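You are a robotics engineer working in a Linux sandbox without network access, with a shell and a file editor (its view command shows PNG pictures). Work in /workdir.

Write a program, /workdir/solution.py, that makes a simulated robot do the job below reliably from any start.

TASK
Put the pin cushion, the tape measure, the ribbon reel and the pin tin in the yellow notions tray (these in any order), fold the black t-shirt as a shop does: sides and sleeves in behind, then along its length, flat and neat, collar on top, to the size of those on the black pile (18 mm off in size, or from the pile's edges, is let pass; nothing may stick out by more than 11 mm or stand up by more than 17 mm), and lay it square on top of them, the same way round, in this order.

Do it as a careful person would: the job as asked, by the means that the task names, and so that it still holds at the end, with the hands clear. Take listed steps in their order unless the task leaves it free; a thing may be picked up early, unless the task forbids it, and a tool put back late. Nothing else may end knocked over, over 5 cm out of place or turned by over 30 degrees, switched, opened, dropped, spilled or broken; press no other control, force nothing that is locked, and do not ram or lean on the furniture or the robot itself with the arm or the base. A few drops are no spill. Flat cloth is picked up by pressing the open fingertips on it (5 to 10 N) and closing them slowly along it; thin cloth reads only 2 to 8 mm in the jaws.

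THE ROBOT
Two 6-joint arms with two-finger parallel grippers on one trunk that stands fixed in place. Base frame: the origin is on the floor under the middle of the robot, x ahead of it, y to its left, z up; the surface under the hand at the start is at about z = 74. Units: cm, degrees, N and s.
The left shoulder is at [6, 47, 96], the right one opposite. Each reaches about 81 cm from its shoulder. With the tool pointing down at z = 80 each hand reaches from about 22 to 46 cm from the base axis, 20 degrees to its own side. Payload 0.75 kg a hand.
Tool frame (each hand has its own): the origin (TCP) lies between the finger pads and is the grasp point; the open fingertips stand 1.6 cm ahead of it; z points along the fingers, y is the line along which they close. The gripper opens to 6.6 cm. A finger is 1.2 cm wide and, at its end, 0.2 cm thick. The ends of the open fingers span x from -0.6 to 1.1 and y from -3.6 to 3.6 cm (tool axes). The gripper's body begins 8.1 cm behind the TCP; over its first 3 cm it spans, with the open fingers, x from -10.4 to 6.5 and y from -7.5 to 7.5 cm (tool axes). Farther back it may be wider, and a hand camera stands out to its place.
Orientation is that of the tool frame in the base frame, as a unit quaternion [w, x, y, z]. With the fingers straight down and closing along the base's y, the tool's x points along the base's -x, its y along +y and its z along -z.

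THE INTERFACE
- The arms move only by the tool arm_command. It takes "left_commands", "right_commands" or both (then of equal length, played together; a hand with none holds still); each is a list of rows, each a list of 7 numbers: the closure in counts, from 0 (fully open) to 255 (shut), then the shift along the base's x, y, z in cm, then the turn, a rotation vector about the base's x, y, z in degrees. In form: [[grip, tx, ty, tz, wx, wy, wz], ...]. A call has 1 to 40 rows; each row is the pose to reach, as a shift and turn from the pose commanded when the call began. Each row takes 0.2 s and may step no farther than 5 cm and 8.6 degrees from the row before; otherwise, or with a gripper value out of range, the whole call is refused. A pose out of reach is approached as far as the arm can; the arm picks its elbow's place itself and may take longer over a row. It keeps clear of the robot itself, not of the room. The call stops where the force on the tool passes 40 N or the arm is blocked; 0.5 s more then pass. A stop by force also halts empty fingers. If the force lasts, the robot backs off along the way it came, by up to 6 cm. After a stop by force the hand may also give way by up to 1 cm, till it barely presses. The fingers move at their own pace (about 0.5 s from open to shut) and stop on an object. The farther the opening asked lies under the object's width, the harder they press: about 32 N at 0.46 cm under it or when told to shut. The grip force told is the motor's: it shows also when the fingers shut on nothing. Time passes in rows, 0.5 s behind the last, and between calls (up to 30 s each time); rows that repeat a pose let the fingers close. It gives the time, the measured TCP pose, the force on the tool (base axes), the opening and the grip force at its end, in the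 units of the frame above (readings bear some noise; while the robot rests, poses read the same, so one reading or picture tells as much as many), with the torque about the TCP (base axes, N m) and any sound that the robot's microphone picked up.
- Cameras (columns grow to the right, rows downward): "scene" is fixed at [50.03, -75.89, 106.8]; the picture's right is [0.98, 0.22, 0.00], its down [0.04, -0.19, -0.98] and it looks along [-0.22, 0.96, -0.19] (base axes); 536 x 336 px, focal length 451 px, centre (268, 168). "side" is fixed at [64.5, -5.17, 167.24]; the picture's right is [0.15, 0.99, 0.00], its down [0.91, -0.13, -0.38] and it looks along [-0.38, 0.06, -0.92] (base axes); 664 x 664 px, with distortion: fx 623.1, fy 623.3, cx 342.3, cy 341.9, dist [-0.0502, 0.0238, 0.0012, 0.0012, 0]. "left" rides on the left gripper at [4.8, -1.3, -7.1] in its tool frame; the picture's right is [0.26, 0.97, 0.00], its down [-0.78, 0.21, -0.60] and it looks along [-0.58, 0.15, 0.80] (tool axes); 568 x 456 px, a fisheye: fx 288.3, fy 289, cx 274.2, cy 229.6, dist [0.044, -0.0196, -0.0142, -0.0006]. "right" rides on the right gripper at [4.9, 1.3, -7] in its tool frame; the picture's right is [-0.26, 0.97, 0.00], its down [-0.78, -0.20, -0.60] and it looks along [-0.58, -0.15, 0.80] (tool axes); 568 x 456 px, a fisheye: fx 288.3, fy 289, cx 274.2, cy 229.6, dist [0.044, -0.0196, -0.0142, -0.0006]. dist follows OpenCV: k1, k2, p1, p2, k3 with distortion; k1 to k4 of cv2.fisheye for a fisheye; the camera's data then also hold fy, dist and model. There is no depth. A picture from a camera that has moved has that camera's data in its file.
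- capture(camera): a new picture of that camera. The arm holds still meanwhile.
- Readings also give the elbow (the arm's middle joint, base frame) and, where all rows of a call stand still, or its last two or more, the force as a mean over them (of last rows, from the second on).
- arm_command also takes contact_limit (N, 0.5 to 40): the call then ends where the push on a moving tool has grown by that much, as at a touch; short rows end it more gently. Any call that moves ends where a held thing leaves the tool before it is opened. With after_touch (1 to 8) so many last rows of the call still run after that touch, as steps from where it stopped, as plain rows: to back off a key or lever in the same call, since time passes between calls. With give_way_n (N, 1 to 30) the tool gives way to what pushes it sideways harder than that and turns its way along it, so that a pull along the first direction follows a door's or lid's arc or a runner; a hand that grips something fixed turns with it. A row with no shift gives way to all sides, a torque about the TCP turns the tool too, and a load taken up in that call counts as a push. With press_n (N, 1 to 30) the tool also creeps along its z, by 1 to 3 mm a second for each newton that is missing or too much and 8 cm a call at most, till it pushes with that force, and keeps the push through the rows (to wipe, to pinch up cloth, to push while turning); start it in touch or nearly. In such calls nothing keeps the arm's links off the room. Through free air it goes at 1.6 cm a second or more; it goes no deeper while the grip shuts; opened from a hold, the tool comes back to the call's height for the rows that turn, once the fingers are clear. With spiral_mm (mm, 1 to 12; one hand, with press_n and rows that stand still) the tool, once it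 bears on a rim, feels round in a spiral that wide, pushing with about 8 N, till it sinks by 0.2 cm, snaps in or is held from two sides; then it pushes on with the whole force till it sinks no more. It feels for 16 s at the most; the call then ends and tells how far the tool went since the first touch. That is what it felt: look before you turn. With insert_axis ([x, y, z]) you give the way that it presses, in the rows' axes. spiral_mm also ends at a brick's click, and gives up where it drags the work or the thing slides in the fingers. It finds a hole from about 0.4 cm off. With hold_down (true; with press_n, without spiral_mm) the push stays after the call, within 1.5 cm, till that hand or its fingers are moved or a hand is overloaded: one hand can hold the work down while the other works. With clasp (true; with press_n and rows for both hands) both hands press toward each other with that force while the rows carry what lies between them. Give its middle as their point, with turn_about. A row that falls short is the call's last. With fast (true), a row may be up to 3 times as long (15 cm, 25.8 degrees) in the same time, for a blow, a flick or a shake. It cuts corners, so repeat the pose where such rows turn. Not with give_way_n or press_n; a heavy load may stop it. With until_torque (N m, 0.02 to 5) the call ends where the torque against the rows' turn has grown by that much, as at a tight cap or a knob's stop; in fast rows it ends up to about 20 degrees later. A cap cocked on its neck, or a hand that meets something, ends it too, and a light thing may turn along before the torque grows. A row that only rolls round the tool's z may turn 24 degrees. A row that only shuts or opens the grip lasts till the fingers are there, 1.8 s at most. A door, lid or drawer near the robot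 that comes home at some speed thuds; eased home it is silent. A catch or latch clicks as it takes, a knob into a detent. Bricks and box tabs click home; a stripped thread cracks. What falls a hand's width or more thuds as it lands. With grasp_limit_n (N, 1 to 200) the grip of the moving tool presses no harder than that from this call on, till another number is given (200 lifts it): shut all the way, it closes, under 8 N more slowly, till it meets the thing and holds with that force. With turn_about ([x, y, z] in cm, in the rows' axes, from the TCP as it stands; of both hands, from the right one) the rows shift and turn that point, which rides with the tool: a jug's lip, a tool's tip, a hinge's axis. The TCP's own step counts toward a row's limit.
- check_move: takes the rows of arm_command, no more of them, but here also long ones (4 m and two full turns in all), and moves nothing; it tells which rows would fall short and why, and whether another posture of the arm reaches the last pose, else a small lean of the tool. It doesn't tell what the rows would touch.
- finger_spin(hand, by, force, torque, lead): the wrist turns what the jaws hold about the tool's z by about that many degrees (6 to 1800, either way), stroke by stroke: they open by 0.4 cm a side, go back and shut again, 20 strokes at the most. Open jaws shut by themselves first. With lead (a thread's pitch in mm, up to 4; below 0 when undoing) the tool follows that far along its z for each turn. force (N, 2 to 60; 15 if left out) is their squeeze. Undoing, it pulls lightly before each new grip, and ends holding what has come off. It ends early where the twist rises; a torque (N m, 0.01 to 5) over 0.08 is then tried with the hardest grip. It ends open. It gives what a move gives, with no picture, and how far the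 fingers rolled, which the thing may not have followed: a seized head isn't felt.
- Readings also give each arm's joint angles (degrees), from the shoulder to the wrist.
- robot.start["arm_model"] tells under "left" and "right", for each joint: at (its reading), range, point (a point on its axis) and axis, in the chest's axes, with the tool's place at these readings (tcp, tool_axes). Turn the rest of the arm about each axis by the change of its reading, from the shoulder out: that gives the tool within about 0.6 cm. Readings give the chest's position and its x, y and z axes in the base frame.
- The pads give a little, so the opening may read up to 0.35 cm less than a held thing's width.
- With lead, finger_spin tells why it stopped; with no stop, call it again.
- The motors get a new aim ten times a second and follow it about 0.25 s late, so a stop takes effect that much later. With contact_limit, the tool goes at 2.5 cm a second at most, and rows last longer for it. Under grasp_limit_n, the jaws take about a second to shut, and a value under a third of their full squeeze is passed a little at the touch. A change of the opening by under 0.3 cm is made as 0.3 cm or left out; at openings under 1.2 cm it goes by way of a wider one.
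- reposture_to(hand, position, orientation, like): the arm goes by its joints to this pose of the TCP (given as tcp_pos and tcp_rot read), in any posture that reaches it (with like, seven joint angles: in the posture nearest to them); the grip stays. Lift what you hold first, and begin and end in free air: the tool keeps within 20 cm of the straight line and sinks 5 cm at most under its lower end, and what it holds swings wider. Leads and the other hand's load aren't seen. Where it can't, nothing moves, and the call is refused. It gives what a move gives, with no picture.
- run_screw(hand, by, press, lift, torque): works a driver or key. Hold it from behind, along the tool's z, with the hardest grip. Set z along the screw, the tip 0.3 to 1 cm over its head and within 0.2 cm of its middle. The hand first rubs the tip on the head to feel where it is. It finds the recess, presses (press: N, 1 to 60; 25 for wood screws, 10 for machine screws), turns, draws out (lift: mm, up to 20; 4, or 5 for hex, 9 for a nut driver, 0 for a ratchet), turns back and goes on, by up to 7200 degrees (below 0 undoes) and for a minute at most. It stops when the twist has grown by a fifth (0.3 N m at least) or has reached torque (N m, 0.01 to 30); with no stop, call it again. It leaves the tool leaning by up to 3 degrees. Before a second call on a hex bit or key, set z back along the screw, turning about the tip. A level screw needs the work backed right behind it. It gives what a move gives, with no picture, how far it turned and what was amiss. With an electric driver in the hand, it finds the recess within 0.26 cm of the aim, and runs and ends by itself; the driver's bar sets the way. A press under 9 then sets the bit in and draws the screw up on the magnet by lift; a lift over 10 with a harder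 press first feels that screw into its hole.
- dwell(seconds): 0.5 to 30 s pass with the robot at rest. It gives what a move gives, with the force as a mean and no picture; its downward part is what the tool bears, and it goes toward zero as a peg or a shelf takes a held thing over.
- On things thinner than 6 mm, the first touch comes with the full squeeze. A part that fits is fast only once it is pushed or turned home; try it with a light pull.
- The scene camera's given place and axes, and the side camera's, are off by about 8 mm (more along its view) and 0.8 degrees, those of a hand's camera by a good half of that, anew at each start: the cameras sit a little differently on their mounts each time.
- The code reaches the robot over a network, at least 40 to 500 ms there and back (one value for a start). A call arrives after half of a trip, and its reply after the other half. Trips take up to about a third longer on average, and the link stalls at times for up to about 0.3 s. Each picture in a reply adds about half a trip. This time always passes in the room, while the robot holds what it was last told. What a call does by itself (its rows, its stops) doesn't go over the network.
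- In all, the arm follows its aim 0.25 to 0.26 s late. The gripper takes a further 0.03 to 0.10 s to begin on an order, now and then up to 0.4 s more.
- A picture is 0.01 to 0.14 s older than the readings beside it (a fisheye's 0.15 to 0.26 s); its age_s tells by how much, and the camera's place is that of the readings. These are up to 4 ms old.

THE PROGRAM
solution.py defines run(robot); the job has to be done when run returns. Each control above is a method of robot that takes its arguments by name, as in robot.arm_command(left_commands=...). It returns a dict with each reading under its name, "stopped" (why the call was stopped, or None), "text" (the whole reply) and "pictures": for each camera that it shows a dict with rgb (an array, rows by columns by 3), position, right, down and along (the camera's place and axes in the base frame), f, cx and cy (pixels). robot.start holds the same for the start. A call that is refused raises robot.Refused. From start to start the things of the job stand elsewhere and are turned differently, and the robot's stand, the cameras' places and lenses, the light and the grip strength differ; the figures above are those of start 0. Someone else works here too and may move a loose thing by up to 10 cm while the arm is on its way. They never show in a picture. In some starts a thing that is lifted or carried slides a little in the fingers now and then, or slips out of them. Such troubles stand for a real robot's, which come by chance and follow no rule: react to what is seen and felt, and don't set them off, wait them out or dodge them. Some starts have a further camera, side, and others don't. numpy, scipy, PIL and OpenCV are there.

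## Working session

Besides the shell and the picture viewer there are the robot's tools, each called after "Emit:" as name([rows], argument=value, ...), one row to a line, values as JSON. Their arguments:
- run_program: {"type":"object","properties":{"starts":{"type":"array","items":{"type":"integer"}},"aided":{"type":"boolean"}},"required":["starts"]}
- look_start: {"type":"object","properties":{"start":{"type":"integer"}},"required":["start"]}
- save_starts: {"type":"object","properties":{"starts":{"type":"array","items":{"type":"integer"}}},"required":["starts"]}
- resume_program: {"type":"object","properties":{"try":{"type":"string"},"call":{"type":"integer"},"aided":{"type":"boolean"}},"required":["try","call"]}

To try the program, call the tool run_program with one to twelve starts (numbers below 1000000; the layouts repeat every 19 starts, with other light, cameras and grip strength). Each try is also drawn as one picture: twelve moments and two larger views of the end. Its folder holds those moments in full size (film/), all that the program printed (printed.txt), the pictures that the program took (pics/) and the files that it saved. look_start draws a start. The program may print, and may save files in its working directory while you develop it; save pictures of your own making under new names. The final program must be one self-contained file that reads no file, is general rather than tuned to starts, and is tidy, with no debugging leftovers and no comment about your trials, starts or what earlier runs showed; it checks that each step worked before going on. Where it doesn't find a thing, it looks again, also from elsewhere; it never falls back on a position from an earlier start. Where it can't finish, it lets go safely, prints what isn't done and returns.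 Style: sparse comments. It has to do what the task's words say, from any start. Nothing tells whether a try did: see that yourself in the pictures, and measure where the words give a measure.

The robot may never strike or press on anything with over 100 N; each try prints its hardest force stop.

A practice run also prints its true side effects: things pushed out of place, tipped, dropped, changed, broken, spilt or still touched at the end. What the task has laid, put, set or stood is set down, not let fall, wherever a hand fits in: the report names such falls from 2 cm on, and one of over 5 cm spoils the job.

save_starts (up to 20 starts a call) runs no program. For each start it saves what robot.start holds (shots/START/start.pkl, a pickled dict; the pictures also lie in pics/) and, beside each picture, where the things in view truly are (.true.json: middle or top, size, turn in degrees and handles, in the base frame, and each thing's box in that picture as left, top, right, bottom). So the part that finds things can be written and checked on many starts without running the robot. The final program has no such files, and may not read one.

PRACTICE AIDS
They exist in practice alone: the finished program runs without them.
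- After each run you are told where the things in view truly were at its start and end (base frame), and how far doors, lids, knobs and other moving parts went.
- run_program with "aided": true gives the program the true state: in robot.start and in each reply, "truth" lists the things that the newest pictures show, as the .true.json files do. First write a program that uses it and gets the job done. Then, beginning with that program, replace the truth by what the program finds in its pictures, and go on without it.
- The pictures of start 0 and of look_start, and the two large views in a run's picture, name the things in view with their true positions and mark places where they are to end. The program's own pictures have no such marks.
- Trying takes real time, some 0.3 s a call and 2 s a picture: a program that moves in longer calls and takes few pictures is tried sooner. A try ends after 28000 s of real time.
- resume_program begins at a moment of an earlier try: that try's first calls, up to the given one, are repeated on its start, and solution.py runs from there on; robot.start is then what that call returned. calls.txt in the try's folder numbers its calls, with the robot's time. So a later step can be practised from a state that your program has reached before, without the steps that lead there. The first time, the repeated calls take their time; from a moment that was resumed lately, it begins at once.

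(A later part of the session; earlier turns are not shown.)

```bash
cd /workdir; cat dev/c_notions.py
```

```text
# ---------------------------------------------------------------- notions and tray

def red(c):
    return (c[..., 0] > 2 * c[..., 1:].max(-1)) & (c[..., 0] > 0.3)


def teal(c):
    return (c[..., 1] > 1.45 * c[..., 0]) & (c[..., 2] > 0.8 * c[..., 1]) & (c[..., 2] < 1.13 * c[..., 1]) & (c[..., 1] > 0.3)


def blue(c):
    return (c[..., 2] > 1.2 * c[..., 0]) & (c[..., 2] > 1.13 * c[..., 1]) & (c[..., 2] > 0.45)


def yellow(c):
    return (c[..., 2] < 0.6 * c[..., 1]) & (c[..., 1] > 0.6 * c[..., 0]) & (c[..., 0] > 0.5)


# name: colour, height of the middle of the coloured part, area from above
NOTIONS = {"pin cushion": (red, 2.0, 16.5), "tape measure": (teal, 1.1, 20.0),
           "ribbon reel": (None, 2.2, 18.0), "pin tin": (blue, 1.0, 17.5)}
TRAY_HALF, TRAY_RIM, TRAY_FLOOR, TRAY_SPOTS = 8.5, 3.0, 0.4, ((3.4, 3.4), (5.0, 3.9))


def reel_in(picture, chart):
    """The reel shows as a small dark hole in a white disc."""
    colour, seen = picture.top(chart, TABLE + NOTIONS["ribbon reel"][1])
    n = len(chart.disc(2.0)) // 2
    radius = np.hypot(*np.mgrid[-n:n + 1, -n:n + 1]) * chart.cell
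    hole, rim, disc = radius < 0.35, (radius > 0.7) & (radius < 0.95), (radius > 0.7) & (radius < 1.95)
    grey = shade(colour)
    white = (grey > 0.75) & (colour.min(-1) > 0.75 * colour.max(-1)) & seen
    contrast = cv2.erode(grey, rim.astype(np.uint8)) - cv2.filter2D(grey, -1, hole / hole.sum())
    contrast[~seen | (cv2.filter2D(white.astype(np.float32), -1, disc / disc.sum()) < 0.85)] = 0
    if contrast.max() < 0.15:
        return None
    peak = chart.xy.reshape(-1, 2)[contrast.argmax()]
    near = (np.linalg.norm(chart.xy - peak, axis=-1) < 0.6) & (contrast > 0.5 * contrast.max())
    return chart.xy[near].mean(0), 0.0


def notion_in(picture, chart, name):
    test, height, area = NOTIONS[name]
    if test is None:
        return reel_in(picture, chart)
    colour, seen = picture.top(chart, TABLE + height)
    patch = chart.grown(chart.grown(test(colour) & seen, 0.6), -0.6)
    for blob in chart.blobs(patch, 0.4 * area):
        if 0.65 * area < chart.area(blob) < 2.2 * area and seen[chart.grown(blob, 0.3)].all():
            return chart.xy[blob].mean(0), chart.box(blob)[1]
    return None


def tray_in(picture, chart):
    colour, seen = picture.top(chart, TABLE + TRAY_RIM / 2)
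    for blob in chart.blobs(yellow(colour) & seen, 100)[:1]:
        middle, yaw, length, width = chart.box(blob)
        if 2 * TRAY_HALF - 0.8 < width and length < 2 * TRAY_HALF + 3.5 and chart.area(blob) > 0.8 * length * width:
            return middle, yaw
    return None


def best_sighting(pictures, find):
    """Of what find() makes of each picture, that which was seen most nearly from above."""
    found = [(p, find(p)) for p in pictures]
    found = [(norm(p.place[:2] - f[0]) / (p.place[2] - TABLE), f) for p, f in found if f]
    if len(found) > 2:
        middle = np.median([f[0] for _, f in found], axis=0)
        found = [item for item in found if norm(item[1][0] - middle) < 3] or found
    return min(found, key=lambda item: item[0])[1] if found else None


def off_square(points, middle, yaw, half):
    """Distance of points from a square; negative inside."""
    d = np.abs(turned(np.asarray(points) - middle, -yaw)) - half
    return np.linalg.norm(np.maximum(d, 0), axis=-1) + np.minimum(d.max(-1), 0)


class Notions:
    """The left hand's work: notions into the tray, and the tray out of the shirt's way and back."""

    hand = "left"

    def __init__(self, arms, eyes, pictures, near, left_end):
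        self.arms, self.eyes = arms, eyes
        self.chart = Chart(near, near + 58, -25, left_end, 0.2)
        self.aside = left_end - TRAY_HALF - 1.5
        self.things = {n: best_sighting(pictures, lambda p: notion_in(p, self.chart, n)) for n in NOTIONS}
        self.tray = best_sighting(pictures, lambda p: tray_in(p, self.chart))
        self.home, self.barred = None, []

    def search(self, find, guess):
        """Looks where a thing was last seen, then from elsewhere."""
        views = [] if guess is None else [(guess[0], 30, radial(self.hand, guess[0]) + 20), (guess[0], 36, -5)]
        views += [((42, 12), 40, -15), ((55, 28), 38, -10), ((36, 30), 40, 10), ((56, 6), 38, -40)]
        for xy, height, yaw in views:
            found = find(self.eyes.look_at(self.hand, np.array(xy, float), height, yaw))
            if found:
                return found

    def find(self, name):
        """A notion that was set down in the tray and shows nowhere else counts as lying there still."""
        found = self.search(lambda p: notion_in(p, self.chart, name), self.things[name])
        if not found and not self.in_tray(name):
            raise Trouble("the %s is not to be seen" % name)
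        self.things[name] = found or self.things[name]
        return self.things[name]

    def find_tray(self):
        found = self.search(lambda p: tray_in(p, self.chart), self.tray)
        if not found:
            raise Trouble("the tray is not to be seen")
        (middle, yaw), known = found, self.tray[1] if self.tray else 0.0
        self.tray_moved((middle, known + wrap(yaw - known, 90)))
        self.home = self.home or self.tray

    def tray_moved(self, tray):
        """Notes the tray's new place, and that of the notions in it."""
        if self.home:
            turn = tray[1] - self.tray[1]
            for name in filter(self.in_tray, NOTIONS):
                xy, axis = self.things[name]
                self.things[name] = tray[0] + turned(xy - self.tray[0], turn), axis + turn
        self.tray = tray

    def in_tray(self, name):
        return self.things[name] is not None and off_square(self.things[name][0], *self.tray, TRAY_HALF) < -1.5

    def loose(self):
        return [n for n in NOTIONS if not self.in_tray(n)]

    def look_into_tray(self):
        picture = self.eyes.look_at(self.hand, self.tray[0], 30, radial(self.hand, self.tray[0]) + 15)
        tray = tray_in(picture, self.chart)
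        if tray:
            self.tray_moved((tray[0], self.tray[1] + wrap(tray[1] - self.tray[1], 90)))
        for name in [n for n in NOTIONS if self.in_tray(n)]:
            self.things[name] = notion_in(picture, self.chart, name) or self.find(name)

    def clear_away(self, aside=True):
        self.find_tray()
        for name in NOTIONS:
            if self.things[name] is None:
                self.find(name)
        for _ in range(12):
            blocking = self.make_room() if aside else []
            if len(self.loose()) < len(NOTIONS):
                self.look_into_tray()
            if self.loose():
                self.put_in_tray((blocking or self.loose())[0])
            elif not blocking:
                return
        raise Trouble("not in the tray: " + ", ".join(self.loose()))

    def make_room(self):
        """Slides the tray to the far left, unless notions lie in the way: those are returned."""
        middle, yaw = self.tray
        if middle[1] > min(self.aside, 38) - 2.5 and abs(wrap(yaw, 90)) < 15 and middle[0] > 57:
            return []
        blocking = None
        for x in (64, 66, 62, 68, 60):
            goal, turn = np.array([x, min(self.aside, 40)]), wrap(-yaw, 90)
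            swept = [(middle + s * (goal - middle), yaw + s * turn) for s in np.linspace(0.1, 1, 10)]
            blocking = [n for n in self.loose() if min(off_square(self.things[n][0], *t, TRAY_HALF) for t in swept) < 3.2]
            if not blocking:
                self.slide_tray(goal, yaw + turn, 2.0)
                break
        return blocking

    def put_back_tray(self):
        if self.home:
            self.find_tray()
            self.slide_tray(*self.home, 1.5)

    def slide_tray(self, goal, goal_yaw, within):
        hand, arms = self.hand, self.arms
        for _ in range(4):
            middle, yaw = self.tray
            turn = goal_yaw - yaw
            if norm(goal - middle) < within and abs(turn) < 8:
                return
            walls = [(middle + 8.3 * along(n), goal + 8.3 * along(n + turn), n) for n in yaw + 90 * np.arange(4)]
            start, end, normal = min(walls, key=lambda w: max(distance(hand, p) + 3 * max(p[1] - 43, 0) for p in w[:2]))
            closing = radial(hand, start) + wrap(normal + 90 - radial(hand, start), 180)
            z, spin = TABLE + 1.0, Rot.from_euler("z", turn, degrees=True)
            rot = leaning(hand, at(start, z), tool(closing))
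            rot = spin.inv() * leaning(hand, at(end, z), spin * rot)
            arms.go(hand, at(start, z + 6), rot, counts(2.6))
            arms.reach(hand, at(start, z))
            arms.go(hand, grip=SHUT, grasp_limit_n=200)
            if 0.05 < arms.width(hand) < 1.5:
                arms.go(hand, at(end, z + 0.6), spin * rot, step=1.6, turn=3)
                arms.reach(hand, at(end, z))
                self.tray_moved((goal, goal_yaw))
            arms.go(hand, grip=counts(2.6))
            arms.go(hand, arms.aim[hand][0] + 7 * UP)
            self.find_tray()
        if norm(goal - self.tray[0]) > 2.5 * within or abs(goal_yaw - self.tray[1]) > 22:
            raise Trouble("the tray could not be slid to its place")

    def free_spot(self):
        """The best place in the tray: within reach, with room, off the walls and far ahead."""
        middle, yaw = self.tray
        yaw = radial(self.hand, middle) + wrap(yaw - radial(self.hand, middle), 90)
        taken = [self.things[n][0] for n in NOTIONS if self.in_tray(n)]
        spots = middle + turned(np.vstack([SQUARE * size for size in TRAY_SPOTS]), yaw)
        room = [min([norm(s - t) for t in taken] + [norm(s - t) + 4 for t in self.barred] + [5.5]) for s in spots]
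        reach = [distance(self.hand, s) for s in spots]
        return spots[min(range(len(spots)), key=lambda k: (reach[k] > 67, -room[k], k // 4, -reach[k]))]

    def grasp_for(self, name, spot):
        """Yaw and tilt of the tool that keep the fingers off the neighbours and reach both places."""
        hand = self.hand
        xy, axis = self.things[name]
        outward = radial(hand, xy)
        turns = wrap(axis - outward, 90) + np.array([0, -90, 90]) if name == "pin tin" else np.arange(-90, 91, 10)
        others = [self.things[n][0] for n in NOTIONS if n != name]
        options = []
        for yaw in outward + turns:
            fingers = xy + np.outer([-4.3, 4.3], along(yaw + 90))
            room = min([norm(f - o) - 2.7 for f in fingers for o in others] + [*off_square(fingers, *self.tray, TRAY_HALF), 1.8])
            for tilt in range(0, 36, 3):
                poses = (at(xy, TABLE), tool(yaw, tilt)), (at(spot, TABLE), tool(radial(hand, spot), tilt))
                lack = sum(Posture(hand, *pose).lack(1.6) for pose in poses)
                options.append((lack - room + 0.004 * abs(yaw - outward) + 0.02 * tilt, yaw, tilt))
        return min(options)[1:]

    def set_down(self, goal, rot, height):
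        """Carries a notion, taken at that height, just clear of the tray's rim; False if it is lost or comes down on something."""
        hand, arms, over = self.hand, self.arms, height + TRAY_RIM + 1.2
        carried = arms.move({hand: [(at(arms.aim[hand][0], over), None, None), (at(goal, over), rot, None)]}, step=3.2)
        if not carried or arms.width(hand) < 2.5:
            return False
        arms.go(hand, goal - 0.15 * UP, step=2, contact_limit=12)
        return arms.tip(hand)[2] < goal[2] + 1.3

    def put_in_tray(self, name):
        hand, arms = self.hand, self.arms
        spot, z = self.free_spot(), TABLE + 0.55
        for _ in range(4):
            before = self.things[name][0]
            yaw, tilt = self.grasp_for(name, spot)
            back = -tool(yaw, tilt).apply([0, 0, 1.0])
            picture, = self.eyes.look({hand: (at(before, z) + 10 * back, tool(yaw, tilt))})
            self.things[name] = notion_in(picture, Chart.around(before, 14, 0.1), name) or self.find(name)
            if norm(self.things[name][0] - before) < 1.5:
                break
        if self.in_tray(name):
            return
        yaw, tilt = self.grasp_for(name, spot)
        ahead = 0.6 * np.tan(np.radians(tilt))
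        grasp = at(self.things[name][0] + ahead * along(yaw), z + 0.01 * tilt)
        arms.reach(hand, grasp + 3.5 * UP, tool(yaw, tilt))
        arms.go(hand, arms.aim[hand][0] - 3.5 * UP, step=2)
        arms.go(hand, grip=SHUT, grasp_limit_n=22)
        width, height = arms.width(hand), arms.tip(hand)[2]
        if 2.8 < width < 5.8:
            outward = radial(hand, spot)
            if self.set_down(at(spot + ahead * along(outward), height + TRAY_FLOOR), tool(outward, tilt), height):
                self.things[name], self.barred = (spot, 0.0), []
            elif arms.width(hand) > 2.5:
                self.barred.append(spot)
                self.set_down(at(grasp, height), tool(yaw, tilt), height)
        arms.go(hand, grip=counts(width + 1.2) if width > 2.8 else OPEN)
        arms.go(hand, at(arms.aim[hand][0], TABLE + 9))
```

```bash
cd /workdir; cat dev/d_cloth.py dev/d_spread.py
```

```text
# ---------------------------------------------------------------- handling cloth

GATHER = 5.6


def level_tool(hand, xy, yaw):
    """The orientation nearest to tool(yaw), either way round, that reaches xy with both fingertips level."""
    outward = radial(hand, xy)
    turn = wrap(yaw - outward, 180)
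    for share in (1, 0.8, 0.6, 0.4, 0.2, 0):
        for tilt in range(0, 46 if share == 0 else 40, 3):
            rot = tool(outward + share * turn, tilt)
            if Posture(hand, at(xy, TABLE), rot).lack(1.5) == 0:
                return rot
    return tool(outward, 45)


def yaw_of(rot):
    return heading(rot.apply([-1.0, 0, 1.0]))


def pressing(hand, xy, rot):
    """The height to ask for so that the fingertips bear on the table: the arm is stiffer near its shoulder."""
    return TABLE + 0.9 * abs(rot.apply([1.0, 0, 0])[2]) + np.interp(distance(hand, xy), [35, 48, 58, 66, 72], [0.25, 0.1, -0.15, -0.5, -0.7])


class Slip(Trouble):
    """The cloth got away or does not lie as it should; it can be taken up anew."""


class Frame:
    """A place and a heading on the table; points in it are given as (ahead, left)."""

    def __init__(self, origin, yaw):
        self.origin, self.yaw = np.array(origin[:2], float), yaw

    def place(self, ahead, left):
        return self.origin + turned([ahead, left], self.yaw)

    def local(self, points):
        return turned(points - self.origin, -self.yaw)


class Cloth:
    """Sees the shirt on the table, pinches it up and lets it go."""

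    def __init__(self, arms, eyes, notions, pictures, near, left_end):
        self.arms, self.eyes, self.notions, self.near = arms, eyes, notions, near
        self.takes, self.lays, self.misses, self.by_sleeve = 0, 0, 0, False
        self.chart = Chart(near + 0.3, near + 58, -55, min(left_end - 1, 48), 0.3)
        chart = Chart(near + 1, near + 58, -88, 25, 0.4)
        share, count = votes(pictures, chart, TABLE + 1, lambda colour: ~pale(colour) & ~yellow(colour))
        solid = ndimage.binary_fill_holes((share > 0.85) & (count > 1))
        blobs = sorted(chart.blobs(chart.grown(chart.grown(solid, -4), 4), 120)[:2], key=lambda b: chart.y[b].mean())
        if len(blobs) < 2:
            raise Trouble("the shirt and the pile could not be told apart")
        middle, yaw, length, width = chart.box(blobs[0])
        self.pile = Pile(arms, eyes, near, (*middle, wrap(yaw, 90)))

    def without_pile(self, picture, chart):
        scale = (picture.place[2] - TABLE) / (picture.place[2] - TABLE - self.pile.height)
        corners = np.vstack([self.pile.corners(), picture.place[:2] + scale * (self.pile.corners() - picture.place[:2])])
        return ~chart.grown(chart.hull(corners), 1.2)

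    def silhouette(self, pictures):
        """Sets the shirt's mask on the chart, and the mask of its print; False if it is not in the pictures."""
        chart = self.chart
        black, bright = np.zeros((2, *chart.x.shape), bool)
        for p in pictures:
            colour, seen = p.top(chart, TABLE + 0.3)
            seen &= self.without_pile(p, chart)
            black |= seen & dark(colour)
            bright |= seen & ~dark(colour)
        blobs = chart.blobs(chart.grown(chart.grown(black & ~bright, -0.4), 0.4), 40)
        if blobs:
            self.mask, self.pictures, self.seen = blobs[0], pictures, black | bright
            self.print = chart.grown(chart.grown(self.mask & bright, -0.6), 0.6)
        return bool(blobs)

    def survey(self):
        """Looks at the shirt with both hands, from elsewhere if it does not show."""
        x = np.clip(self.near + 7, 33, 39)
        for y, yaw in ((14, -15), (34, 5)):
            if self.silhouette(self.eyes.look({h: ((x, y * s, 112), tool(yaw * s)) for h, s in SIDE.items()})):
                return
        raise Trouble("the shirt is not to be seen")

    def extreme(self, direction):
        edge = outline(self.chart, self.mask)
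        return edge[np.argmax(edge @ direction)]

    def corner(self, tip, depth=1.6):
        """The place to pinch a tip of the silhouette, and the heading into the cloth there."""
        around = self.mask & (np.linalg.norm(self.chart.xy - tip, axis=-1) < 4)
        inward = unit(self.chart.xy[around].mean(0) - tip)
        return tip + depth * inward, heading(inward)

    def covered(self, frame, ahead, left):
        """The share of an oblong, given by its ranges in a frame, that the silhouette covers."""
        points = np.stack(np.meshgrid(np.arange(*ahead, 0.5), np.arange(*left, 0.5)), -1)
        return float(self.chart.sample(self.mask, frame.origin + turned(points, frame.yaw)).mean())

    def holds(self, hand):
        return self.arms.grip[hand] == SHUT and self.arms.width(hand) > EMPTY

    def grasp(self, down, shut, on_table=True, force=4.5):
        """Plays the way down, makes sure of the press, and plays the closing; True if all these hands then hold cloth."""
        arms = self.arms
        sunk = arms.bear_on(down, force + min(self.misses, 3))
        higher = {h: (arms.force(h)[2] - 7) / arms.stiffness(h) - sunk[h] for h in down}
        shut = {h: [(p - sunk[h] * UP, r, g) for p, r, g in shut[h]] for h in shut}
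        if arms.reply["stopped"] or not arms.move(shut, rest=1, grasp_limit_n=200):
            if arms.reply["stopped"]:
                self.let_go(shut, JAWS)
                return False
            arms.move({h: [(None, None, SHUT)] for h in shut}, rest=2)
        held = list(filter(self.holds, shut))
        for h in held * on_table:
            log("TOUCH", h, distance(h, arms.aim[h][0]), sunk[h], arms.level[h] + higher[h])
            arms.note_touch(h, higher[h])
        self.misses = 0 if len(held) == len(shut) else self.misses + 1
        return not self.misses

    def gather(self, grasps, base=0.0):
        """grasps: {hand: (xy, rot)}. Presses the open fingertips on the cloth, base above the table, and shuts them."""
        down, shut = {}, {}
        for h, (xy, rot) in grasps.items():
            z = pressing(h, xy, rot) + base
            down[h] = [(at(xy, z + dz), rot, counts(GATHER)) for dz in (8, 2.2, 0.8, 0)]
            shut[h] = [(at(xy, z + 0.3 * s), None, counts(GATHER * (1 - s))) for s in (0.2, 0.4, 0.6, 0.8, 1)]
        return self.grasp(down, shut, not base)

    def pinch(self, grasps):
        """grasps: {hand: (xy, yaw)}. Gathers the cloth there, closing across that heading as far as the reach allows."""
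        return self.gather({h: (xy, level_tool(h, xy, yaw)) for h, (xy, yaw) in grasps.items()})

    def take_tips(self, tips, depths=(1.6, 3, 4.5)):
        """tips: {hand: a tip of the silhouette}. Pinches them, farther in after a miss."""
        for depth in depths:
            if self.pinch({h: self.corner(tip, depth) for h, tip in tips.items() if not self.holds(h)}):
                return True
        self.let_go(tips)
        return False

    def pegs(self, grasps, depth=1.8, margin=0.8):
        """grasps: {hand: (place on the outline, heading into the cloth, rot)}. Pinches the edge from outside, deeper after a miss."""
        for more in (0.0, 1.0, 2.0):
            down, shut, opening = {}, {}, depth + margin + more
            for h, (edge, into, rot) in grasps.items():
                if not self.holds(h):
                    closing = rot.apply([0, 1.0, 0])
                    closing *= np.sign(closing[:2] @ along(into))
                    onward, inside = at(unit(closing[:2]), 0), at(along(into), 0)
                    outer = at(edge, pressing(h, edge, rot) - 0.1 * more) - margin * onward
                    outer += (1.3 + more) * (inside - (inside @ onward) * onward)
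                    down[h] = [(outer + opening / 2 * closing + dz * UP, rot, counts(opening)) for dz in (4 if more else 7, 2.2, 0.8, 0)]
                    shut[h] = [(outer + 0.75 * s * opening * onward + (1 - s) * opening / 2 * closing, None, counts(opening * (1 - s)))
                               for s in (0.25, 0.5, 0.75, 1)]
            if self.grasp(down, shut):
                return True
        self.let_go(grasps)
        return False

    def bear(self, paths, hands=HANDS, slack=0.0, **options):
        """A move with cloth in these hands; one that lays it down may end early, within slack of its goal."""
        if not self.arms.move(paths, **options) or not all(map(self.holds, hands)):
            if any(norm(self.arms.tip(h) - paths[h][-1][0]) >= slack for h in hands):
                raise Slip("the shirt slipped from the fingers")

    def let_go(self, hands, opening=4.0, lift=7.0):
        self.arms.move({h: [(None, None, counts(opening)), (self.arms.aim[h][0] + lift * UP, None, None)] for h in hands})

    def lay_down(self, hands, onward, far=3.5):
        """Opens the fingers and strokes the pinched edge flat in a heading."""
        stroke = at(far * along(onward), 0)
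        self.arms.move({h: [(None, None, counts(2.4))] + [(self.arms.aim[h][0] + share * stroke + dz * UP, None, None)
                                                           for share, dz in ((0.7, 0), (1, 2), (1, 7))] for h in hands}, step=2.5)

    def shove(self, start, goal, ahead, half, thickness=0.3):
        """Slides the shirt from one frame to another, under a light press of both hands side by side."""
        z = TABLE + thickness
        sunk = self.arms.bear_on({h: [(at(start.place(ahead, half * s), z + dz), tool(-45 * s, 35), counts(2.0)) for dz in (6, 1.3, 0)]
                                  for h, s in SIDE.items()}, 3.3)
        self.arms.move({h: [(at(goal.place(ahead, half * s), z + dz), None, None) for dz in (-sunk[h], 1.5, 6)]
                        for h, s in SIDE.items()}, step=1.8)


# ---------------------------------------------------------------- spreading the shirt out

LENGTH, HALF = 48.5, 17.2
SHAPE = np.array([[-1.3, 0], [-1, 3], [0, 5.2], [-5.5, 17.5], [-9, 24.5], [-18.5, 21.5], [-19.5, HALF], [-LENGTH, HALF]])


class Spreader(Cloth):
    """Works the shirt from any heap to lying flat, face down, with its hem toward the robot."""

    def trail(self, hand, short):
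        """Lets the shirt hang from one hand, then draws it out over the table, so that its lowest point trails last."""
        s, free, arms = SIDE[hand], other(hand), self.arms
        x = max(self.near + 15, 38)
        top = np.array([x, s * (47 - np.sqrt(70 ** 2 - (x - 6) ** 2)), 132])
        end = top + ([-8, 38 * s, -47] if short else [-8, 57 * s, -41])
        self.bear({hand: [(arms.aim[hand][0] + 8 * UP, None, None), (top, tool(radial(hand, top), 60), None), STILL,
                          (top - 32 * short * UP, None, None), (end, tool(radial(hand, end), 35 if short else 15), None)],
                   free: [(arms.aim[free][0] + 8 * UP, None, OPEN), ((x - 10, -38 * s, 104), tool(), None), STILL, STILL,
                          ((x - 5, -5 * s, 104), tool(), None)]}, [hand], rest=2)
        return unit(top[:2] - end[:2])

    def take_lowest(self, hand, way):
        """Pinches the end of the trailing shirt; False if that is out of reach or not to be had."""
        watch = self.arms.aim[hand]
        for depth in (1.5, 2.5, 4):
            if self.silhouette([self.eyes.picture(hand)]):
                log("LOWEST", hand, self.extreme(way))
                if distance(hand, self.extreme(way)) > 71:
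                    break
                if self.pinch({hand: self.corner(self.extreme(way), depth)}):
                    return True
                self.let_go([hand])
                self.arms.go(hand, *watch, OPEN, rest=2)
            else:
                self.arms.go(hand, watch[0] - at(3 * depth * way, -4), rest=2)
        return False

    def chain(self, hand):
        """From one hold, the hands take the lowest point in turn, till they have two corners far apart."""
        enough, self.by_sleeve = (42 if self.by_sleeve else 47, 47, 0), False
        for least in enough:
            if not any(self.take_lowest(other(hand), self.trail(hand, short)) for short in (False, True)):
                self.arms.withdraw()
                raise Slip("the shirt's lowest point could not be pinched")
            span, hand = norm(self.arms.tip("left") - self.arms.tip("right")) + 2, other(hand)
            log("SPAN", span)
            if span > least:
                break
        self.lays = 0
        self.stretch(span, 28, 35)

    def side_by_side(self, span, yaws, toward, points, **options):
        """Moves both hands, span apart, through points (x, z, tilt)."""
        self.bear({h: [((x, s * span / 2, z), tool(yaws[h], tilt, -toward * s), None) for x, z, tilt in points]
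                   for h, s in SIDE.items()}, **options)

    def raise_both(self, z):
        self.bear({h: [(at(self.arms.aim[h][0], z), None, None)] for h in HANDS})

    def stretch(self, span, end, drop):
        """Hangs the shirt between the hands and lays it down toward the robot, but not past the table's edge."""
        far, stop = min(end + drop + 3, 75), max(end, self.near + 3.5)
        short = (stop - end) / (far - end)
        self.raise_both(92)
        self.side_by_side(span, {"left": -50, "right": 50}, 50,
                          [(48, TABLE + drop + 8, 40), (far, TABLE + drop + 4, 50),
                           (stop, TABLE + 2 + short * (drop + 2), 10 + 40 * short), (stop, TABLE + 2, 10)], slack=6)
        self.let_go(HANDS)

    def span(self, grasped):
        """How far apart the hands can hold what they have just taken from the table."""
        if not grasped:
            raise Slip("a corner of the shirt could not be pinched")
        return norm(self.arms.aim["left"][0] - self.arms.aim["right"][0]) + 0.6

    def bays(self):
        """The bays of the outline, deepest first: depth, bottom and nearer cape. At an armpit, that cape is the sleeve."""
        edge, found = outline(self.chart, self.mask), []
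        capes = np.sort(cv2.convexHull(edge.astype(np.float32), returnPoints=False).ravel())
        for first, last in zip(capes, np.r_[capes[1:], capes[0] + len(edge)]):
            shore = edge[np.arange(first, last + 1) % len(edge)]
            depths = np.abs(Frame(shore[0], heading(shore[-1] - shore[0])).local(shore)[:, 1])
            bottom = shore[depths.argmax()]
            if bottom[0] > self.near + 2 and self.chart.sample(self.chart.grown(self.seen, -1.0), [bottom])[0] > 0.5:
                found.append((depths.max(), bottom, min(shore[0], shore[-1], key=lambda cape: norm(cape - bottom))))
        return sorted(found, key=lambda bay: -bay[0])

    def sleeves(self):
        """The tips of both sleeves, by hand, if the shirt lies folded along a diagonal with a sleeve far off, or both armpits show."""
        tips, bays = {h: self.extreme([-0.4, s]) for h, s in SIDE.items()}, self.bays()
        fold = Frame((tips["left"] + tips["right"]) / 2, heading(tips["left"] - tips["right"]) - 90)
        far = self.extreme(along(fold.yaw))
        ahead, left = fold.local(far)
        hand = "left" if left > 0 else "right"
        armpits = [fold.local(bottom)[1] for depth, bottom, cape in bays if depth > 2 and fold.local(cape)[0] > 8]
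        log("diagonal?", tips, ahead, left, armpits, bays[:2])
        if norm(tips["left"] - tips["right"]) > 46 and 19 < ahead < 39 and abs(left) < 22 and distance(hand, far) < 73:
            if armpits and SIDE[hand] * (armpits[0] - left) > -3 and norm(far - tips[other(hand)]) > 41.5:
                return {**tips, hand: far}
        tips = dict(zip(HANDS, sorted((cape for depth, _, cape in bays[:2] if depth > 2.5), key=lambda cape: -cape[1])))
        if len(tips) == 2 and norm(tips["left"] - tips["right"]) > 45 and max(self.awkwardness(h, tips[h]) for h in HANDS) < 2:
            return tips

    def hem(self):
        """Frame in the middle of the hem, heading out of the shirt, and half its length, if it lies open on the far side."""
        found = []
        for out in range(-45, 46, 15):
            left, right = self.extreme(along(out + 45)), self.extreme(along(out - 45))
            edge, half = Frame((left + right) / 2, heading(left - right) - 90), norm(left - right) / 2
            if -3 < half - HALF < 1 and abs(wrap(edge.yaw)) < 40:
                missing = 1 - self.covered(edge, (-15, -1.5), (2 - half, half - 2))
                beside = sum(self.covered(edge, (-12, -1.5), side) for side in ((half + 2.5, half + 6), (-half - 6, -half - 2.5)))
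                beyond = self.covered(edge, (1.5, 4), (-half, half))
                if missing < 0.06 and beside < 0.1 and beyond < 0.1:
                    found.append((abs(half - HALF) + 10 * (missing + beside + beyond), edge, half))
        log("hem?", [(f[0], f[1].origin, f[1].yaw, f[2]) for f in found[:1] + found[-1:]])
        return min(found, key=lambda f: f[0])[1:] if found else None

    def use_hem(self, edge, half):
        """Lays the shirt by its hem if both corners can be had; else brings them nearer."""
        corners = {h: (edge.place(0, s * half), edge.yaw - 135 * s) for h, s in SIDE.items()}
        if all(distance(h, corners[h][0]) < 68.5 for h in HANDS):
            self.lay_by_hem(corners)
        else:
            self.shove(edge, Frame((min(edge.origin[0] - 2, 59), 0), 0), -9, 11)

    def lay_by_hem(self, corners):
        """Hangs the shirt from the corners of its hem and draws it down toward the robot in one sweep."""
        line = heading(corners["left"][0] - corners["right"][0])
        rots = {h: level_tool(h, corners[h][0], line) for h in HANDS}
        span = self.span(self.pegs({h: (*corners[h], rots[h]) for h in HANDS}))
        yaws = {h: np.copysign(90, wrap(yaw_of(rots[h]) + 90 - line)) for h in HANDS}
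        self.raise_both(88)
        self.side_by_side(span, yaws, 22, [(48, 127, 60)])
        self.side_by_side(span, yaws, 22, [(71, 126, 80), (69, 116, 72), (50, 97, 45), (30, 77, 10), (25.3, 75.3, 0)],
                          slack=8, step=4.6, turn=8)
        self.lay_down(HANDS, 180, 1.5)

    def fit_shape(self):
        """Frame between the collar's tips of a shirt that lies flat, collar away; None if it does not."""
        sheet = Chart(-75, 25, -45, 45, 0.3)
        polygon = (np.vstack([SHAPE, SHAPE[::-1] * [1, -1]]) - sheet.origin)[:, ::-1] / sheet.cell
        inside = cv2.fillPoly(np.zeros(sheet.x.shape, np.uint8), [np.round(polygon).astype(np.int32)], 1)
        depth = sheet.cell * (ndimage.distance_transform_edt(inside) - ndimage.distance_transform_edt(1 - inside))
        edge = outline(self.chart, self.mask)
        edge = edge[(edge[:, 0] > self.near + 1.5) & (self.chart.sample(self.chart.grown(self.seen, -1.0), edge) > 0.5)]
        if self.chart.area(self.mask) < 900:
            return None

        def misses(pose):
            return sheet.sample(depth, Frame(pose, pose[2]).local(edge))

        start = [edge[:, 0].max(), self.chart.y[self.mask].mean(), 0]
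        pose = least_squares(misses, start, loss="cauchy", x_scale=[1, 1, 2], max_nfev=40).x
        frame = Frame(pose, pose[2])
        ahead, left = frame.local(edge).T
        body, collar = np.abs(misses(pose)[abs(left) < HALF + 2]), misses(pose)[(ahead > -8) & (abs(left) < 12)]
        log("flat?", pose, np.percentile(body, [50, 90, 100]), collar.max(initial=0), self.chart.area(self.print))
        if np.percentile(body, 90) < 2 and collar.max(initial=0) < 1.9 and abs(frame.yaw) < 20:
            return frame

    def awkwardness(self, hand, points):
        """How far points lie outside the part of the table where a hand pinches with ease."""
        return (np.maximum(np.linalg.norm(points - SHOULDER[hand][:2], axis=-1) - 68, 0)
                + np.maximum(max(self.near, 25) + 2 - points[..., 0], 0)
                + np.maximum(2.5 - off_square(points, *self.notions.tray, TRAY_HALF), 0))

    def take_any(self):
        """Pinches a sleeve if one shows; else the tip farthest from the shirt's middle, or the next time the one farthest ahead."""
        middle = self.chart.xy[self.mask].mean(0)
        capes = [(h, cape) for depth, _, cape in self.bays()[:2] for h in sorted(HANDS, key=lambda h: distance(h, cape))
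                 if depth > 2.5 and self.awkwardness(h, cape) < 1.5]
        self.by_sleeve = bool(capes) and not self.misses
        hand, middle = capes[0] if self.by_sleeve else ("right" if middle[1] < 3 else "left", middle)
        self.arms.rest(other(hand))
        if self.by_sleeve:
            tip = middle
        else:
            self.silhouette(self.pictures + [self.eyes.look_at(hand, middle, 38, -10 * SIDE[hand])])
            edge = outline(self.chart, self.mask)
            score = edge[:, 0] if self.takes % 2 else np.linalg.norm(edge - middle, axis=1) - 0.15 * edge[:, 0]
            tip, self.takes = edge[np.argmax(score - 5 * self.awkwardness(hand, edge))], self.takes + 1
        log("ANY", hand, tip, self.by_sleeve)
        self.take_tips({hand: tip}, (1.5, 4, 7))

    def advance(self):
        """One step toward the flat lay, chosen by how the shirt lies; returns its frame once it is flat and face down."""
        for hand in HANDS:
            if self.holds(hand):
                return self.chain(hand)
        self.survey()
        side_shot(self.arms)
        frame = self.fit_shape()
        if frame and self.chart.area(self.print) < 10:
            return frame
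        self.lays += 1
        if frame:
            # Face up: with the hands on each other's sides of the shirt, the next lay comes out face down.
            self.pinch({"right": (frame.place(max(self.near + 4, 31) - frame.origin[0], 11), 70)})
        elif self.lays < 8 and (hem := self.hem()):
            self.use_hem(*hem)
        elif self.lays < 5 and (tips := self.sleeves()):
            self.stretch(self.span(self.take_tips(tips)), 27, 38)
        else:
            self.take_any()
```

```bash
cd /workdir; cat dev/e_fold.py
```

```text
# ---------------------------------------------------------------- folding

FOLDED, STRIP = np.array([23.3, 20.6]), 19.8
PATIENCE = 850.0


def inward(hand, yaw, tilt=24):
    """Closing along the heading yaw and leaning off the other hand, so that the two fit side by side."""
    return tool(yaw - 90 * SIDE[hand], tilt)


class Folder(Spreader):

    def pat(self, pats, z=TABLE):
        """pats: {hand: [(xy, rot)]}. Presses the open fingertips down there to set the creases."""
        for spots in zip(*pats.values()):
            paths = {}
            for h, (xy, rot) in zip(pats, spots):
                lowest = np.abs(leaning(h, at(xy, z), rot).as_matrix()[2, :2]) @ [0.9, 2.5]
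                paths[h] = [(at(xy, z + lowest + dz), rot, counts(5.0)) for dz in (5.5, 1.5, -0.3, -0.3, 5.5)]
            if not self.arms.move(paths):
                self.arms.move({h: [(at(self.arms.aim[h][0], z + 6), None, None)] for h in pats})

    def outline_frame(self, size):
        """Frame in the middle of the oblong silhouette, with its length and its width."""
        chart = self.chart
        core = chart.grown(chart.grown(self.mask, -2), 2)
        middle, angle, *_ = chart.box(core)
        pose, size = fit_rectangle(outline(chart, self.mask)[None], (*middle, angle), np.array(size), 3.0)
        frame = Frame(pose, pose[2])
        ahead = frame.local(chart.xy[self.mask])[:, 0]
        return Frame(frame.place((ahead.max() + ahead.min()) / 2, 0), pose[2]), np.ptp(ahead) + chart.cell, size[1] + chart.cell

    def end_of(self, frame, left, sign):
        """How far ahead (sign 1) or back (sign -1) the silhouette reaches on a line along the frame."""
        points = frame.local(self.chart.xy[self.mask])
        return sign * (np.max(sign * points[np.abs(points[:, 1] - left) < 0.7, 0], initial=-99) + self.chart.cell / 2)

    def side_of(self, frame, ahead, sign):
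        """How far to the left (sign 1) or the right (sign -1) the silhouette reaches, for each step along the frame."""
        points = frame.local(self.chart.xy[self.mask])
        return np.array([np.max(sign * points[np.abs(points[:, 0] - a) < 0.5, 1], initial=0) for a in ahead]) + self.chart.cell / 2

    def flip(self, hand, tip, frame, across, ahead=None, closing=None):
        """Pegs a tip of the silhouette and lays it over in a low arc, as a mirror at across / 2 from the frame's axis would."""
        arms, s = self.arms, SIDE[hand]
        into = self.corner(tip)[1]
        rot = level_tool(hand, tip, (into if closing is None else closing) + 90)
        if not self.pegs({hand: (tip, into, rot)}, 2.0):
            return
        start, yaw = arms.aim[hand][0][:2], yaw_of(rot)
        here = frame.local(start)
        goal = frame.place(here[0] if ahead is None else ahead, s * min(across - s * here[1], s * here[1] - 2))
        turn, lean = np.clip(wrap(2 * (frame.yaw - yaw)), -90, 90), 0 if ahead is None else 15
        low = 1.3 + np.clip(2 * (distance(hand, goal) - 70.5), 0, 4)
        arc = [(at(start + a * (goal - start), TABLE + 0.27 * norm(goal - start) * (1 - abs(2 * a - 1) ** 1.6) + low * min(1, 4 * a)),
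                tool(yaw + a * turn, lean * a, frame.yaw + 90 * s), None) for a in np.linspace(0, 1, 9)[1:]]
        self.bear({hand: arc}, [hand], slack=6, step=3)
        self.let_go([hand], 2.5)

    def fold_sleeves(self, frame):
        """Returns the frame between the collar's tips, with both sleeves laid over the back."""
        goal = Frame((np.clip(64.5, self.near + 35, self.near + 40.5), 0), 0)
        for _ in range(3):
            if norm(frame.origin - goal.origin) > 2:
                step = Frame((max(goal.origin[0], frame.origin[0] - 7), 0), 0)
                self.shove(frame, step, max(self.near + 4, 32) - step.origin[0], 12)
                self.survey()
                frame = self.fit_shape() or step
        for h, s in SIDE.items():
            for _ in range(3):
                self.flip(h, self.extreme(turned([0.25, s], frame.yaw)), frame, STRIP + 0.1)
                self.survey()
                side = self.side_of(frame, np.arange(-4, -19, -1), s)
                log("SIDES", side[::2].round(1))
                if side.max() < STRIP / 2 + 1.7:
                    break
            else:
                raise Slip("a sleeve would not stay folded in")
        return frame

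    def fold_sides(self, frame):
        """Slides the hem onto the table and lays its corners over."""
        goal = Frame((max(self.near + 2.5, 28) + LENGTH, 0), 0)
        for _ in range(3):
            self.shove(frame, goal, 63.5 - goal.origin[0], 8, 0.7)
            self.survey()
            frame = Frame(goal.place(self.end_of(goal, 0, 1) + 1.3, 0), 0)
            log("AHEAD", frame.origin - goal.origin)
            if frame.origin[0] > goal.origin[0] - 4:
                break
        back = self.end_of(goal, 0, -1)
        levels = np.r_[back + np.arange(43, 24, -2), back + 5]
        left, right = self.side_of(goal, levels, 1), self.side_of(goal, levels, -1)
        slope, middle = np.polyfit(levels - back, (left - right) / 2, 1, w=np.r_[np.ones(10), 2.0 * (left[-1] + right[-1] > 28)])
        frame = Frame(goal.place(back, middle), np.degrees(np.arctan(slope)))
        log("HEM", frame.origin, frame.yaw, left[-1], right[-1])
        for h, s in SIDE.items():
            for _ in range(3):
                tip = self.extreme(turned([-0.4, s], frame.yaw))
                log("CORNER", h, frame.local(tip))
                if s * frame.local(tip)[1] > STRIP / 2 + 1.5:
                    self.flip(h, tip, frame, STRIP - 1.1, 0.9, frame.yaw - 75 * s)
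                    self.survey()

    def fold_lengthwise(self):
        frame, length, width = self.outline_frame((46, STRIP))
        sides = np.array([self.side_of(frame, np.arange(19, -22, -2), s) for s in (1, -1)])
        lefts = {h: s * (width / 2 - 2.2) for h, s in SIDE.items()}
        hem = {h: self.end_of(frame, lefts[h], -1) for h in HANDS}
        log("STRIP", frame.origin, frame.yaw, length, width, hem, sides[:, ::2].round(1))
        side_shot(self.arms)
        if length < LENGTH - 4 or abs(width - STRIP) > 2 or np.abs(sides - width / 2).max() > 2:
            raise Slip("the sides are not folded in straight")
        if not self.pegs({h: (frame.place(hem[h], lefts[h]), frame.yaw, inward(h, frame.yaw)) for h in HANDS}, 2.0):
            raise Slip("the hem could not be pinched")
        line = Frame(frame.place((24 - frame.origin[0]) / along(frame.yaw)[0], 0), frame.yaw)
        top = length / 2 - np.mean(list(hem.values())) - 10.5
        self.carry(lefts, [(line, 2.5, 5), (line, -1, 20), (line, 0.3 * top, 20), (line, top - 12, 14)], rest=2)
        line, top = self.collar_end(line, top)
        self.carry(lefts, [(line, top - 7.2, 9), (line, top - 2.4, 4), (line, top - 0.3, 1.8)], slack=2.5, step=2)
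        self.lay_down(HANDS, line.yaw)

    def carry(self, lefts, points, step=3.0, **options):
        """Moves both hands side by side through points (frame, ahead, height over the table)."""
        self.bear({h: [(at(f.place(ahead, lefts[h]), TABLE + z), inward(h, f.yaw), None) for f, ahead, z in points]
                   for h in HANDS}, step=step, **options)

    def collar_end(self, line, top):
        """Looks past the held hem: the line through the middle of the shoulders, and how far along it the collar ends."""
        chart = Chart(top - 6, top + 6, -15, 15, 0.2)
        window = Chart(0, 1, 0, 1, 0.2)
        window.xy, window.x = line.origin + turned(chart.xy, line.yaw), chart.x
        black = np.ones(chart.x.shape, bool)
        for h in HANDS:
            colour, seen = self.eyes.picture(h).top(window, TABLE + 0.5)
            black &= dark(colour) | ~seen
        points = chart.xy[chart.blobs(chart.grown(chart.grown(black, -0.2), 0.2), 1)[0]]
        end = points[:, 0].max()
        band = points[np.abs(points[:, 0] - end + 3.8) < 0.6, 1]
        log("COLLAR end", top, end, band.min(), band.max(), line.place(end, (band.min() + band.max()) / 2))
        if abs(end - top) > 5 or not 17 < np.ptp(band) < 24:
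            return line, top
        return Frame(line.place(0, (band.min() + band.max()) / 2), line.yaw), end

    def bundle(self):
        """Frame, length and width of the folded shirt on the table."""
        self.survey()
        frame, length, width = self.outline_frame((24, FOLDED[1]))
        widest = np.abs(frame.local(self.chart.xy[self.mask])[:, 1]).max()
        log("BUNDLE", frame.origin, frame.yaw, length, width, widest)
        side_shot(self.arms)
        if not 21 < length < 28 or abs(width - FOLDED[1]) > 2.2 or widest > width / 2 + 2:
            raise Slip("the shirt is not folded to size")
        return frame, length, width

    def twist(self, spot, by):
        """Turns the folded shirt under the left hand's open fingertips."""
        yaw = radial("left", spot) - by / 2
        self.arms.bear_on({"left": [(at(spot, TABLE + z), tool(yaw), OPEN) for z in (6, 2.5, 0.8)]}, 4.5)
        self.arms.move({"left": [(None, tool(yaw + a), None) for a in np.linspace(0, by, 5)[1:]]
                        + [(at(spot, TABLE + z), None, None) for z in (3, 8)]}, step=2.5, turn=6)

    def turn_round(self):
        """Sets the creases, twists the folded shirt half round under one hand, and slides it away to make room for the pile."""
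        frame, length, width = self.bundle()
        self.pat({h: [(frame.place(a, s * (width / 2 - 1.3)), inward(h, frame.yaw)) for a in (length / 2 - 4.5, length / 2 - 13.5)]
                  for h, s in SIDE.items()})
        self.arms.rest("right")
        spot = np.array([max(self.near + 12, 44), 7.0])
        rot = level_tool("left", frame.origin, radial("left", frame.origin))
        sunk = self.arms.bear_on({"left": [(at(frame.origin, TABLE + z), rot, OPEN) for z in (8, 3, 0.9)]}, 3.3)["left"]
        self.arms.move({"left": [(at(spot, TABLE + z), rot, None) for z in (0.8 - sunk, 3, 5)]}, step=2.5)
        turn = 180 - frame.yaw
        for _ in range(3):
            if abs(turn) > 20:
                self.twist(spot, 1.05 * turn)
                frame = self.bundle()[0]
                spot, turn = frame.origin, wrap(-frame.yaw - 45, 180) + 45
        goal = Frame((np.clip(67, *(self.pile.station[0] + [28, 29])), 0), 0)
        for _ in range(3):
            if frame.origin[0] < goal.origin[0] - 4 or abs(frame.yaw) > 10:
                self.shove(frame, goal, 62 - goal.origin[0], 7.7, 0.9)
                frame, *size = self.bundle()
        self.pile.beside = frame.origin, frame.yaw, np.array(size) / 2
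        self.arms.rest("left")

    def fold(self):
        """Folds the shirt, beginning anew where a step fails."""
        while self.arms.reply["time_s"] < PATIENCE:
            try:
                log("STEP")
                if frame := self.advance():
                    log("FLAT")
                    self.fold_sides(self.fold_sleeves(frame))
                    self.fold_lengthwise()
                    return self.turn_round()
            except Slip as slip:
                log("SLIP", slip)
                if not any(map(self.holds, HANDS)):
                    self.arms.withdraw()
        raise Trouble("the shirt could not be folded neatly")


# ---------------------------------------------------------------- onto the pile

BITE, TRAILING = 3.6, (0.6, 0.6)


def edge_on(hand, yaw, pitch, dip):
    """Fingers pointing at the other hand and dipping, then turned over about the line between the hands."""
    return Rot.from_euler("yz", [pitch, yaw], degrees=True) * tool(0, 90 - dip, -90 * SIDE[hand])


class Stacker(Folder):

    def scoop(self, frame, ahead, press, thickness):
        """Slips a finger under each side of the folded shirt and shuts on it; returns the pitch that the reach demands.

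        The jaws' opening tells whether they have all its layers; if not, they let go and None is returned.
        """
        down, shut, opening, dip = {}, {}, 6.4, 56
        sides = {h: self.side_of(frame, [ahead], s)[0] for h, s in SIDE.items()}
        lag = min(range(0, -31, -3), key=lambda pitch: sum(
            Posture(h, at(frame.place(ahead, s * (sides[h] - BITE)), TABLE), edge_on(h, frame.yaw, pitch, dip)).lack()
            for h, s in SIDE.items()))
        for h, s in SIDE.items():
            rot = edge_on(h, frame.yaw, lag, dip)
            closing = rot.apply([0, -s, 0])

            def pose(inside, width, dz):
                xy = frame.place(ahead, s * (sides[h] - inside))
                return at(xy, pressing(h, xy, rot) + dz) + width / 2 * closing, rot, counts(width)

            down[h] = [pose(-1, opening, dz) for dz in (7, 2, 0.5, -press)]
            shut[h] = [pose(k * (BITE + 1) - 1, (1 - k) * opening, 0.8 * max(k - 0.35, 0) - press) for k in np.linspace(0, 1, 7)[1:]]
        if self.grasp(down, shut, False, 7.5) and min(map(self.arms.width, HANDS)) > thickness:
            return lag
        log("TAKE missed", [self.arms.width(h) for h in HANDS])
        self.let_go(HANDS, opening)

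    def take_bundle(self):
        """Takes the folded shirt by both sides of its open end, farther from that end if a layer is missed."""
        for inset, press, thickness in ((4.8, 0, 0.42), (5.6, -0.15, 0.4), (6.4, 0.15, 0.35), (6.4, 0, 0.3)):
            frame, length, width = self.bundle()
            lag = self.scoop(frame, inset - length / 2, press, thickness)
            if lag is not None:
                grips = np.array([frame.local(self.arms.aim[h][0][:2]) for h in HANDS])
                log("TAKE", lag, grips, [self.arms.width(h) for h in HANDS])
                return Frame(frame.place(*grips.mean(0)), frame.yaw), np.ptp(grips[:, 1]) / 2, lag, width, inset
        raise Slip("the folded shirt could not be taken up")

    def turn_over(self, half, points, **options):
        """Moves both hands, twice half apart, through points (frame, ahead, height over the table, pitch, dip)."""
        self.bear({h: [(at(f.place(ahead, s * half), TABLE + z), edge_on(h, f.yaw, pitch, dip), None)
                       for f, ahead, z, pitch, dip in points] for h, s in SIDE.items()}, lean=False, **options)

    def lay_on_pile(self):
        """Hangs the folded shirt taut from its open end and lays it on the pile fold first, which turns it face up."""
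        pile, arms = self.pile, self.arms
        frame, half, lag, width, inset = self.take_bundle()
        square = Frame(pile.top(), pile.top()[2])
        goal, end = Frame(square.place(*TRAILING), square.yaw), FOLDED[0] / 2
        top, high = pile.height, pile.height + FOLDED[0] + 1.6 - inset
        log("TOP", pile.top(), pile.mark)
        pile.beside = None
        try:
            self.turn_over(half, [(frame, -1.5, 5, lag + 8, 40)], step=3)
            self.turn_over(width / 2 - 0.2, [(frame, -3.5, 12, lag + 35, 18)], step=3, rest=2)
            half = norm(arms.tip("left") - arms.tip("right")) / 2 + 0.1
            log("TAUT", width / 2 - 0.2, half)
            self.turn_over(half, [(frame, -4.5, 20, lag + 62, 3), (frame, -5, high + 3, 75, 0),
                                  (goal, -end - 0.4, high + 3, 80, 12)], step=3, rest=3)
            side_shot(arms, "scene")
            self.turn_over(half, [(goal, -end - 0.4, high, 85, 12), (goal, 2.1 - end, high - 2.5, 95, 10),
                                  (goal, end - inset - 4.5, top + 5.5, 150 + lag, -12),
                                  (goal, end - inset + 0.8, top + 1.5, 175 + lag, -25)], slack=2.5, step=2)
        except Slip:
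            arms.move({h: [(at(arms.aim[h][0], TABLE + 14), None, None)] for h in HANDS}, lean=False)
            raise
        finally:
            self.slip_out(goal.yaw)
        return square

    def slip_out(self, yaw):
        """Opens the fingers, draws them out sideways and turns the hands back."""
        paths = {}
        for h, s in SIDE.items():
            tip, rot = self.arms.aim[h]
            up, back = rot.apply([0, 1.0, 0]), -rot.apply([0, 0, 1.0])
            up *= np.sign(up[2])
            paths[h] = [(tip + 1.3 * up + far * back, None, counts(2.6)) for far in (0, 5)] + [(tip + 8 * back + 8 * UP, None, None)]
            paths[h] += [(None, tool(yaw, 45, yaw - 90 * s) * Rot.from_euler("z", s * roll, degrees=True), None) for roll in (-100, 0)]
        self.arms.move(paths, lean=False, step=2.5)

    def smooth(self, goal):
        """Pats the shirt on the pile flat, from its middle out to its sides."""
        z, last = TABLE + self.pile.height - 0.2, max(-9.7, self.near - 0.5 - goal.origin[0])
        flanks = {h: [(goal.place(a, 5.5 * s), tool(goal.yaw - 90 * s)) for a in (-5, 1)] for h, s in SIDE.items()}
        self.arms.rest("left")
        self.pat({"right": [(goal.place(a, 0), tool(goal.yaw)) for a in (6.5, 2, -2, -6, last)] + flanks["right"]}, z)
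        self.arms.rest("right")
        self.pat({"left": flanks["left"]}, z)
        self.pat({h: [(goal.place(a, 8 * s), inward(h, goal.yaw)) for a in (-7.2, 4.8, -1.2)] for h, s in SIDE.items()}, z)
        self.arms.rest("left")

    def inspect(self, goal):
        """The size of the shirt's outline on the pile; it has to lie there square and face up."""
        edge, patch, raised = self.pile.sight()
        edge = raised(edge, self.pile.height + 1.1)
        pose, size = fit_rectangle(edge[None], (*goal.origin, goal.yaw), FOLDED, 3.0)
        out = off_square(edge, pose[:2], pose[2], size / 2).max()
        log("ONPILE", goal.local(pose[:2]), pose[2] - goal.yaw, size, out, len(patch) and goal.local(raised(patch, self.pile.height + 2).mean(0)))
        side_shot(self.arms)
        side_shot(self.arms, "scene")
        collar_away = len(patch) and goal.local(raised(patch, self.pile.height + 2).mean(0))[0] < 0
        askew = norm(pose[:2] - goal.origin) > 2 or abs(pose[2] - goal.yaw) > 6.5
        if askew or not collar_away or np.abs(size - FOLDED).max() > 3 or out > 2:
            raise Slip("the shirt does not lie neatly on the pile")
        return size

    def take_off(self):
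        """Gets the shirt into the left hand, from on the pile or beside it, and holds it out of the pile's way."""
        arms, pile = self.arms, self.pile
        arms.withdraw()
        for _ in range(3):
            middle = pile.pose[:2]
            if not self.gather({"left": (middle, level_tool("left", middle, 0))}, pile.height):
                self.let_go(["left"])
                self.survey()
                edge = outline(self.chart, self.mask)
                crowded = 3 * np.maximum(6 - off_square(edge, middle, pile.pose[2], pile.size / 2), 0)
                tips = {h: edge[np.argmin(np.linalg.norm(edge - SHOULDER[h][:2], axis=1) + crowded)] for h in HANDS}
                hand = "left" if distance("left", tips["left"]) < 67 else "right"
                arms.rest(other(hand))
                if self.pinch({hand: self.corner(tips[hand], 2.5)}) and hand == "right":
                    arms.move({hand: [(arms.aim[hand][0] + 35 * UP, None, None), (at(middle, TABLE + 35), None, None),
                                      (at(middle, TABLE + pile.height + 5), None, None)]})
            if self.holds("left"):
                arms.move({"left": [(at(arms.aim["left"][0], 128), None, None), ((42, 22, 130), tool(-30, 50), None)]})
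                pile.beside = None
                return
            arms.withdraw()
        raise Trouble("the shirt could not be taken up anew")

    def stack(self):
        """Folds the shirt and lays it on the pile; if it does not land well, it is taken off and folded anew."""
        pile = self.pile
        while True:
            self.fold()
            pile.fetch()
            try:
                goal = self.lay_on_pile()
                self.smooth(goal)
                return pile.topped(self.inspect(goal))
            except Slip as slip:
                log("SLIP", slip)
                if self.arms.reply["time_s"] > PATIENCE:
                    pile.topped(FOLDED)
                    raise
            self.take_off()
            pile.measure()
            pile.slide(pile.home, np.array([4, 4, 16]))
```

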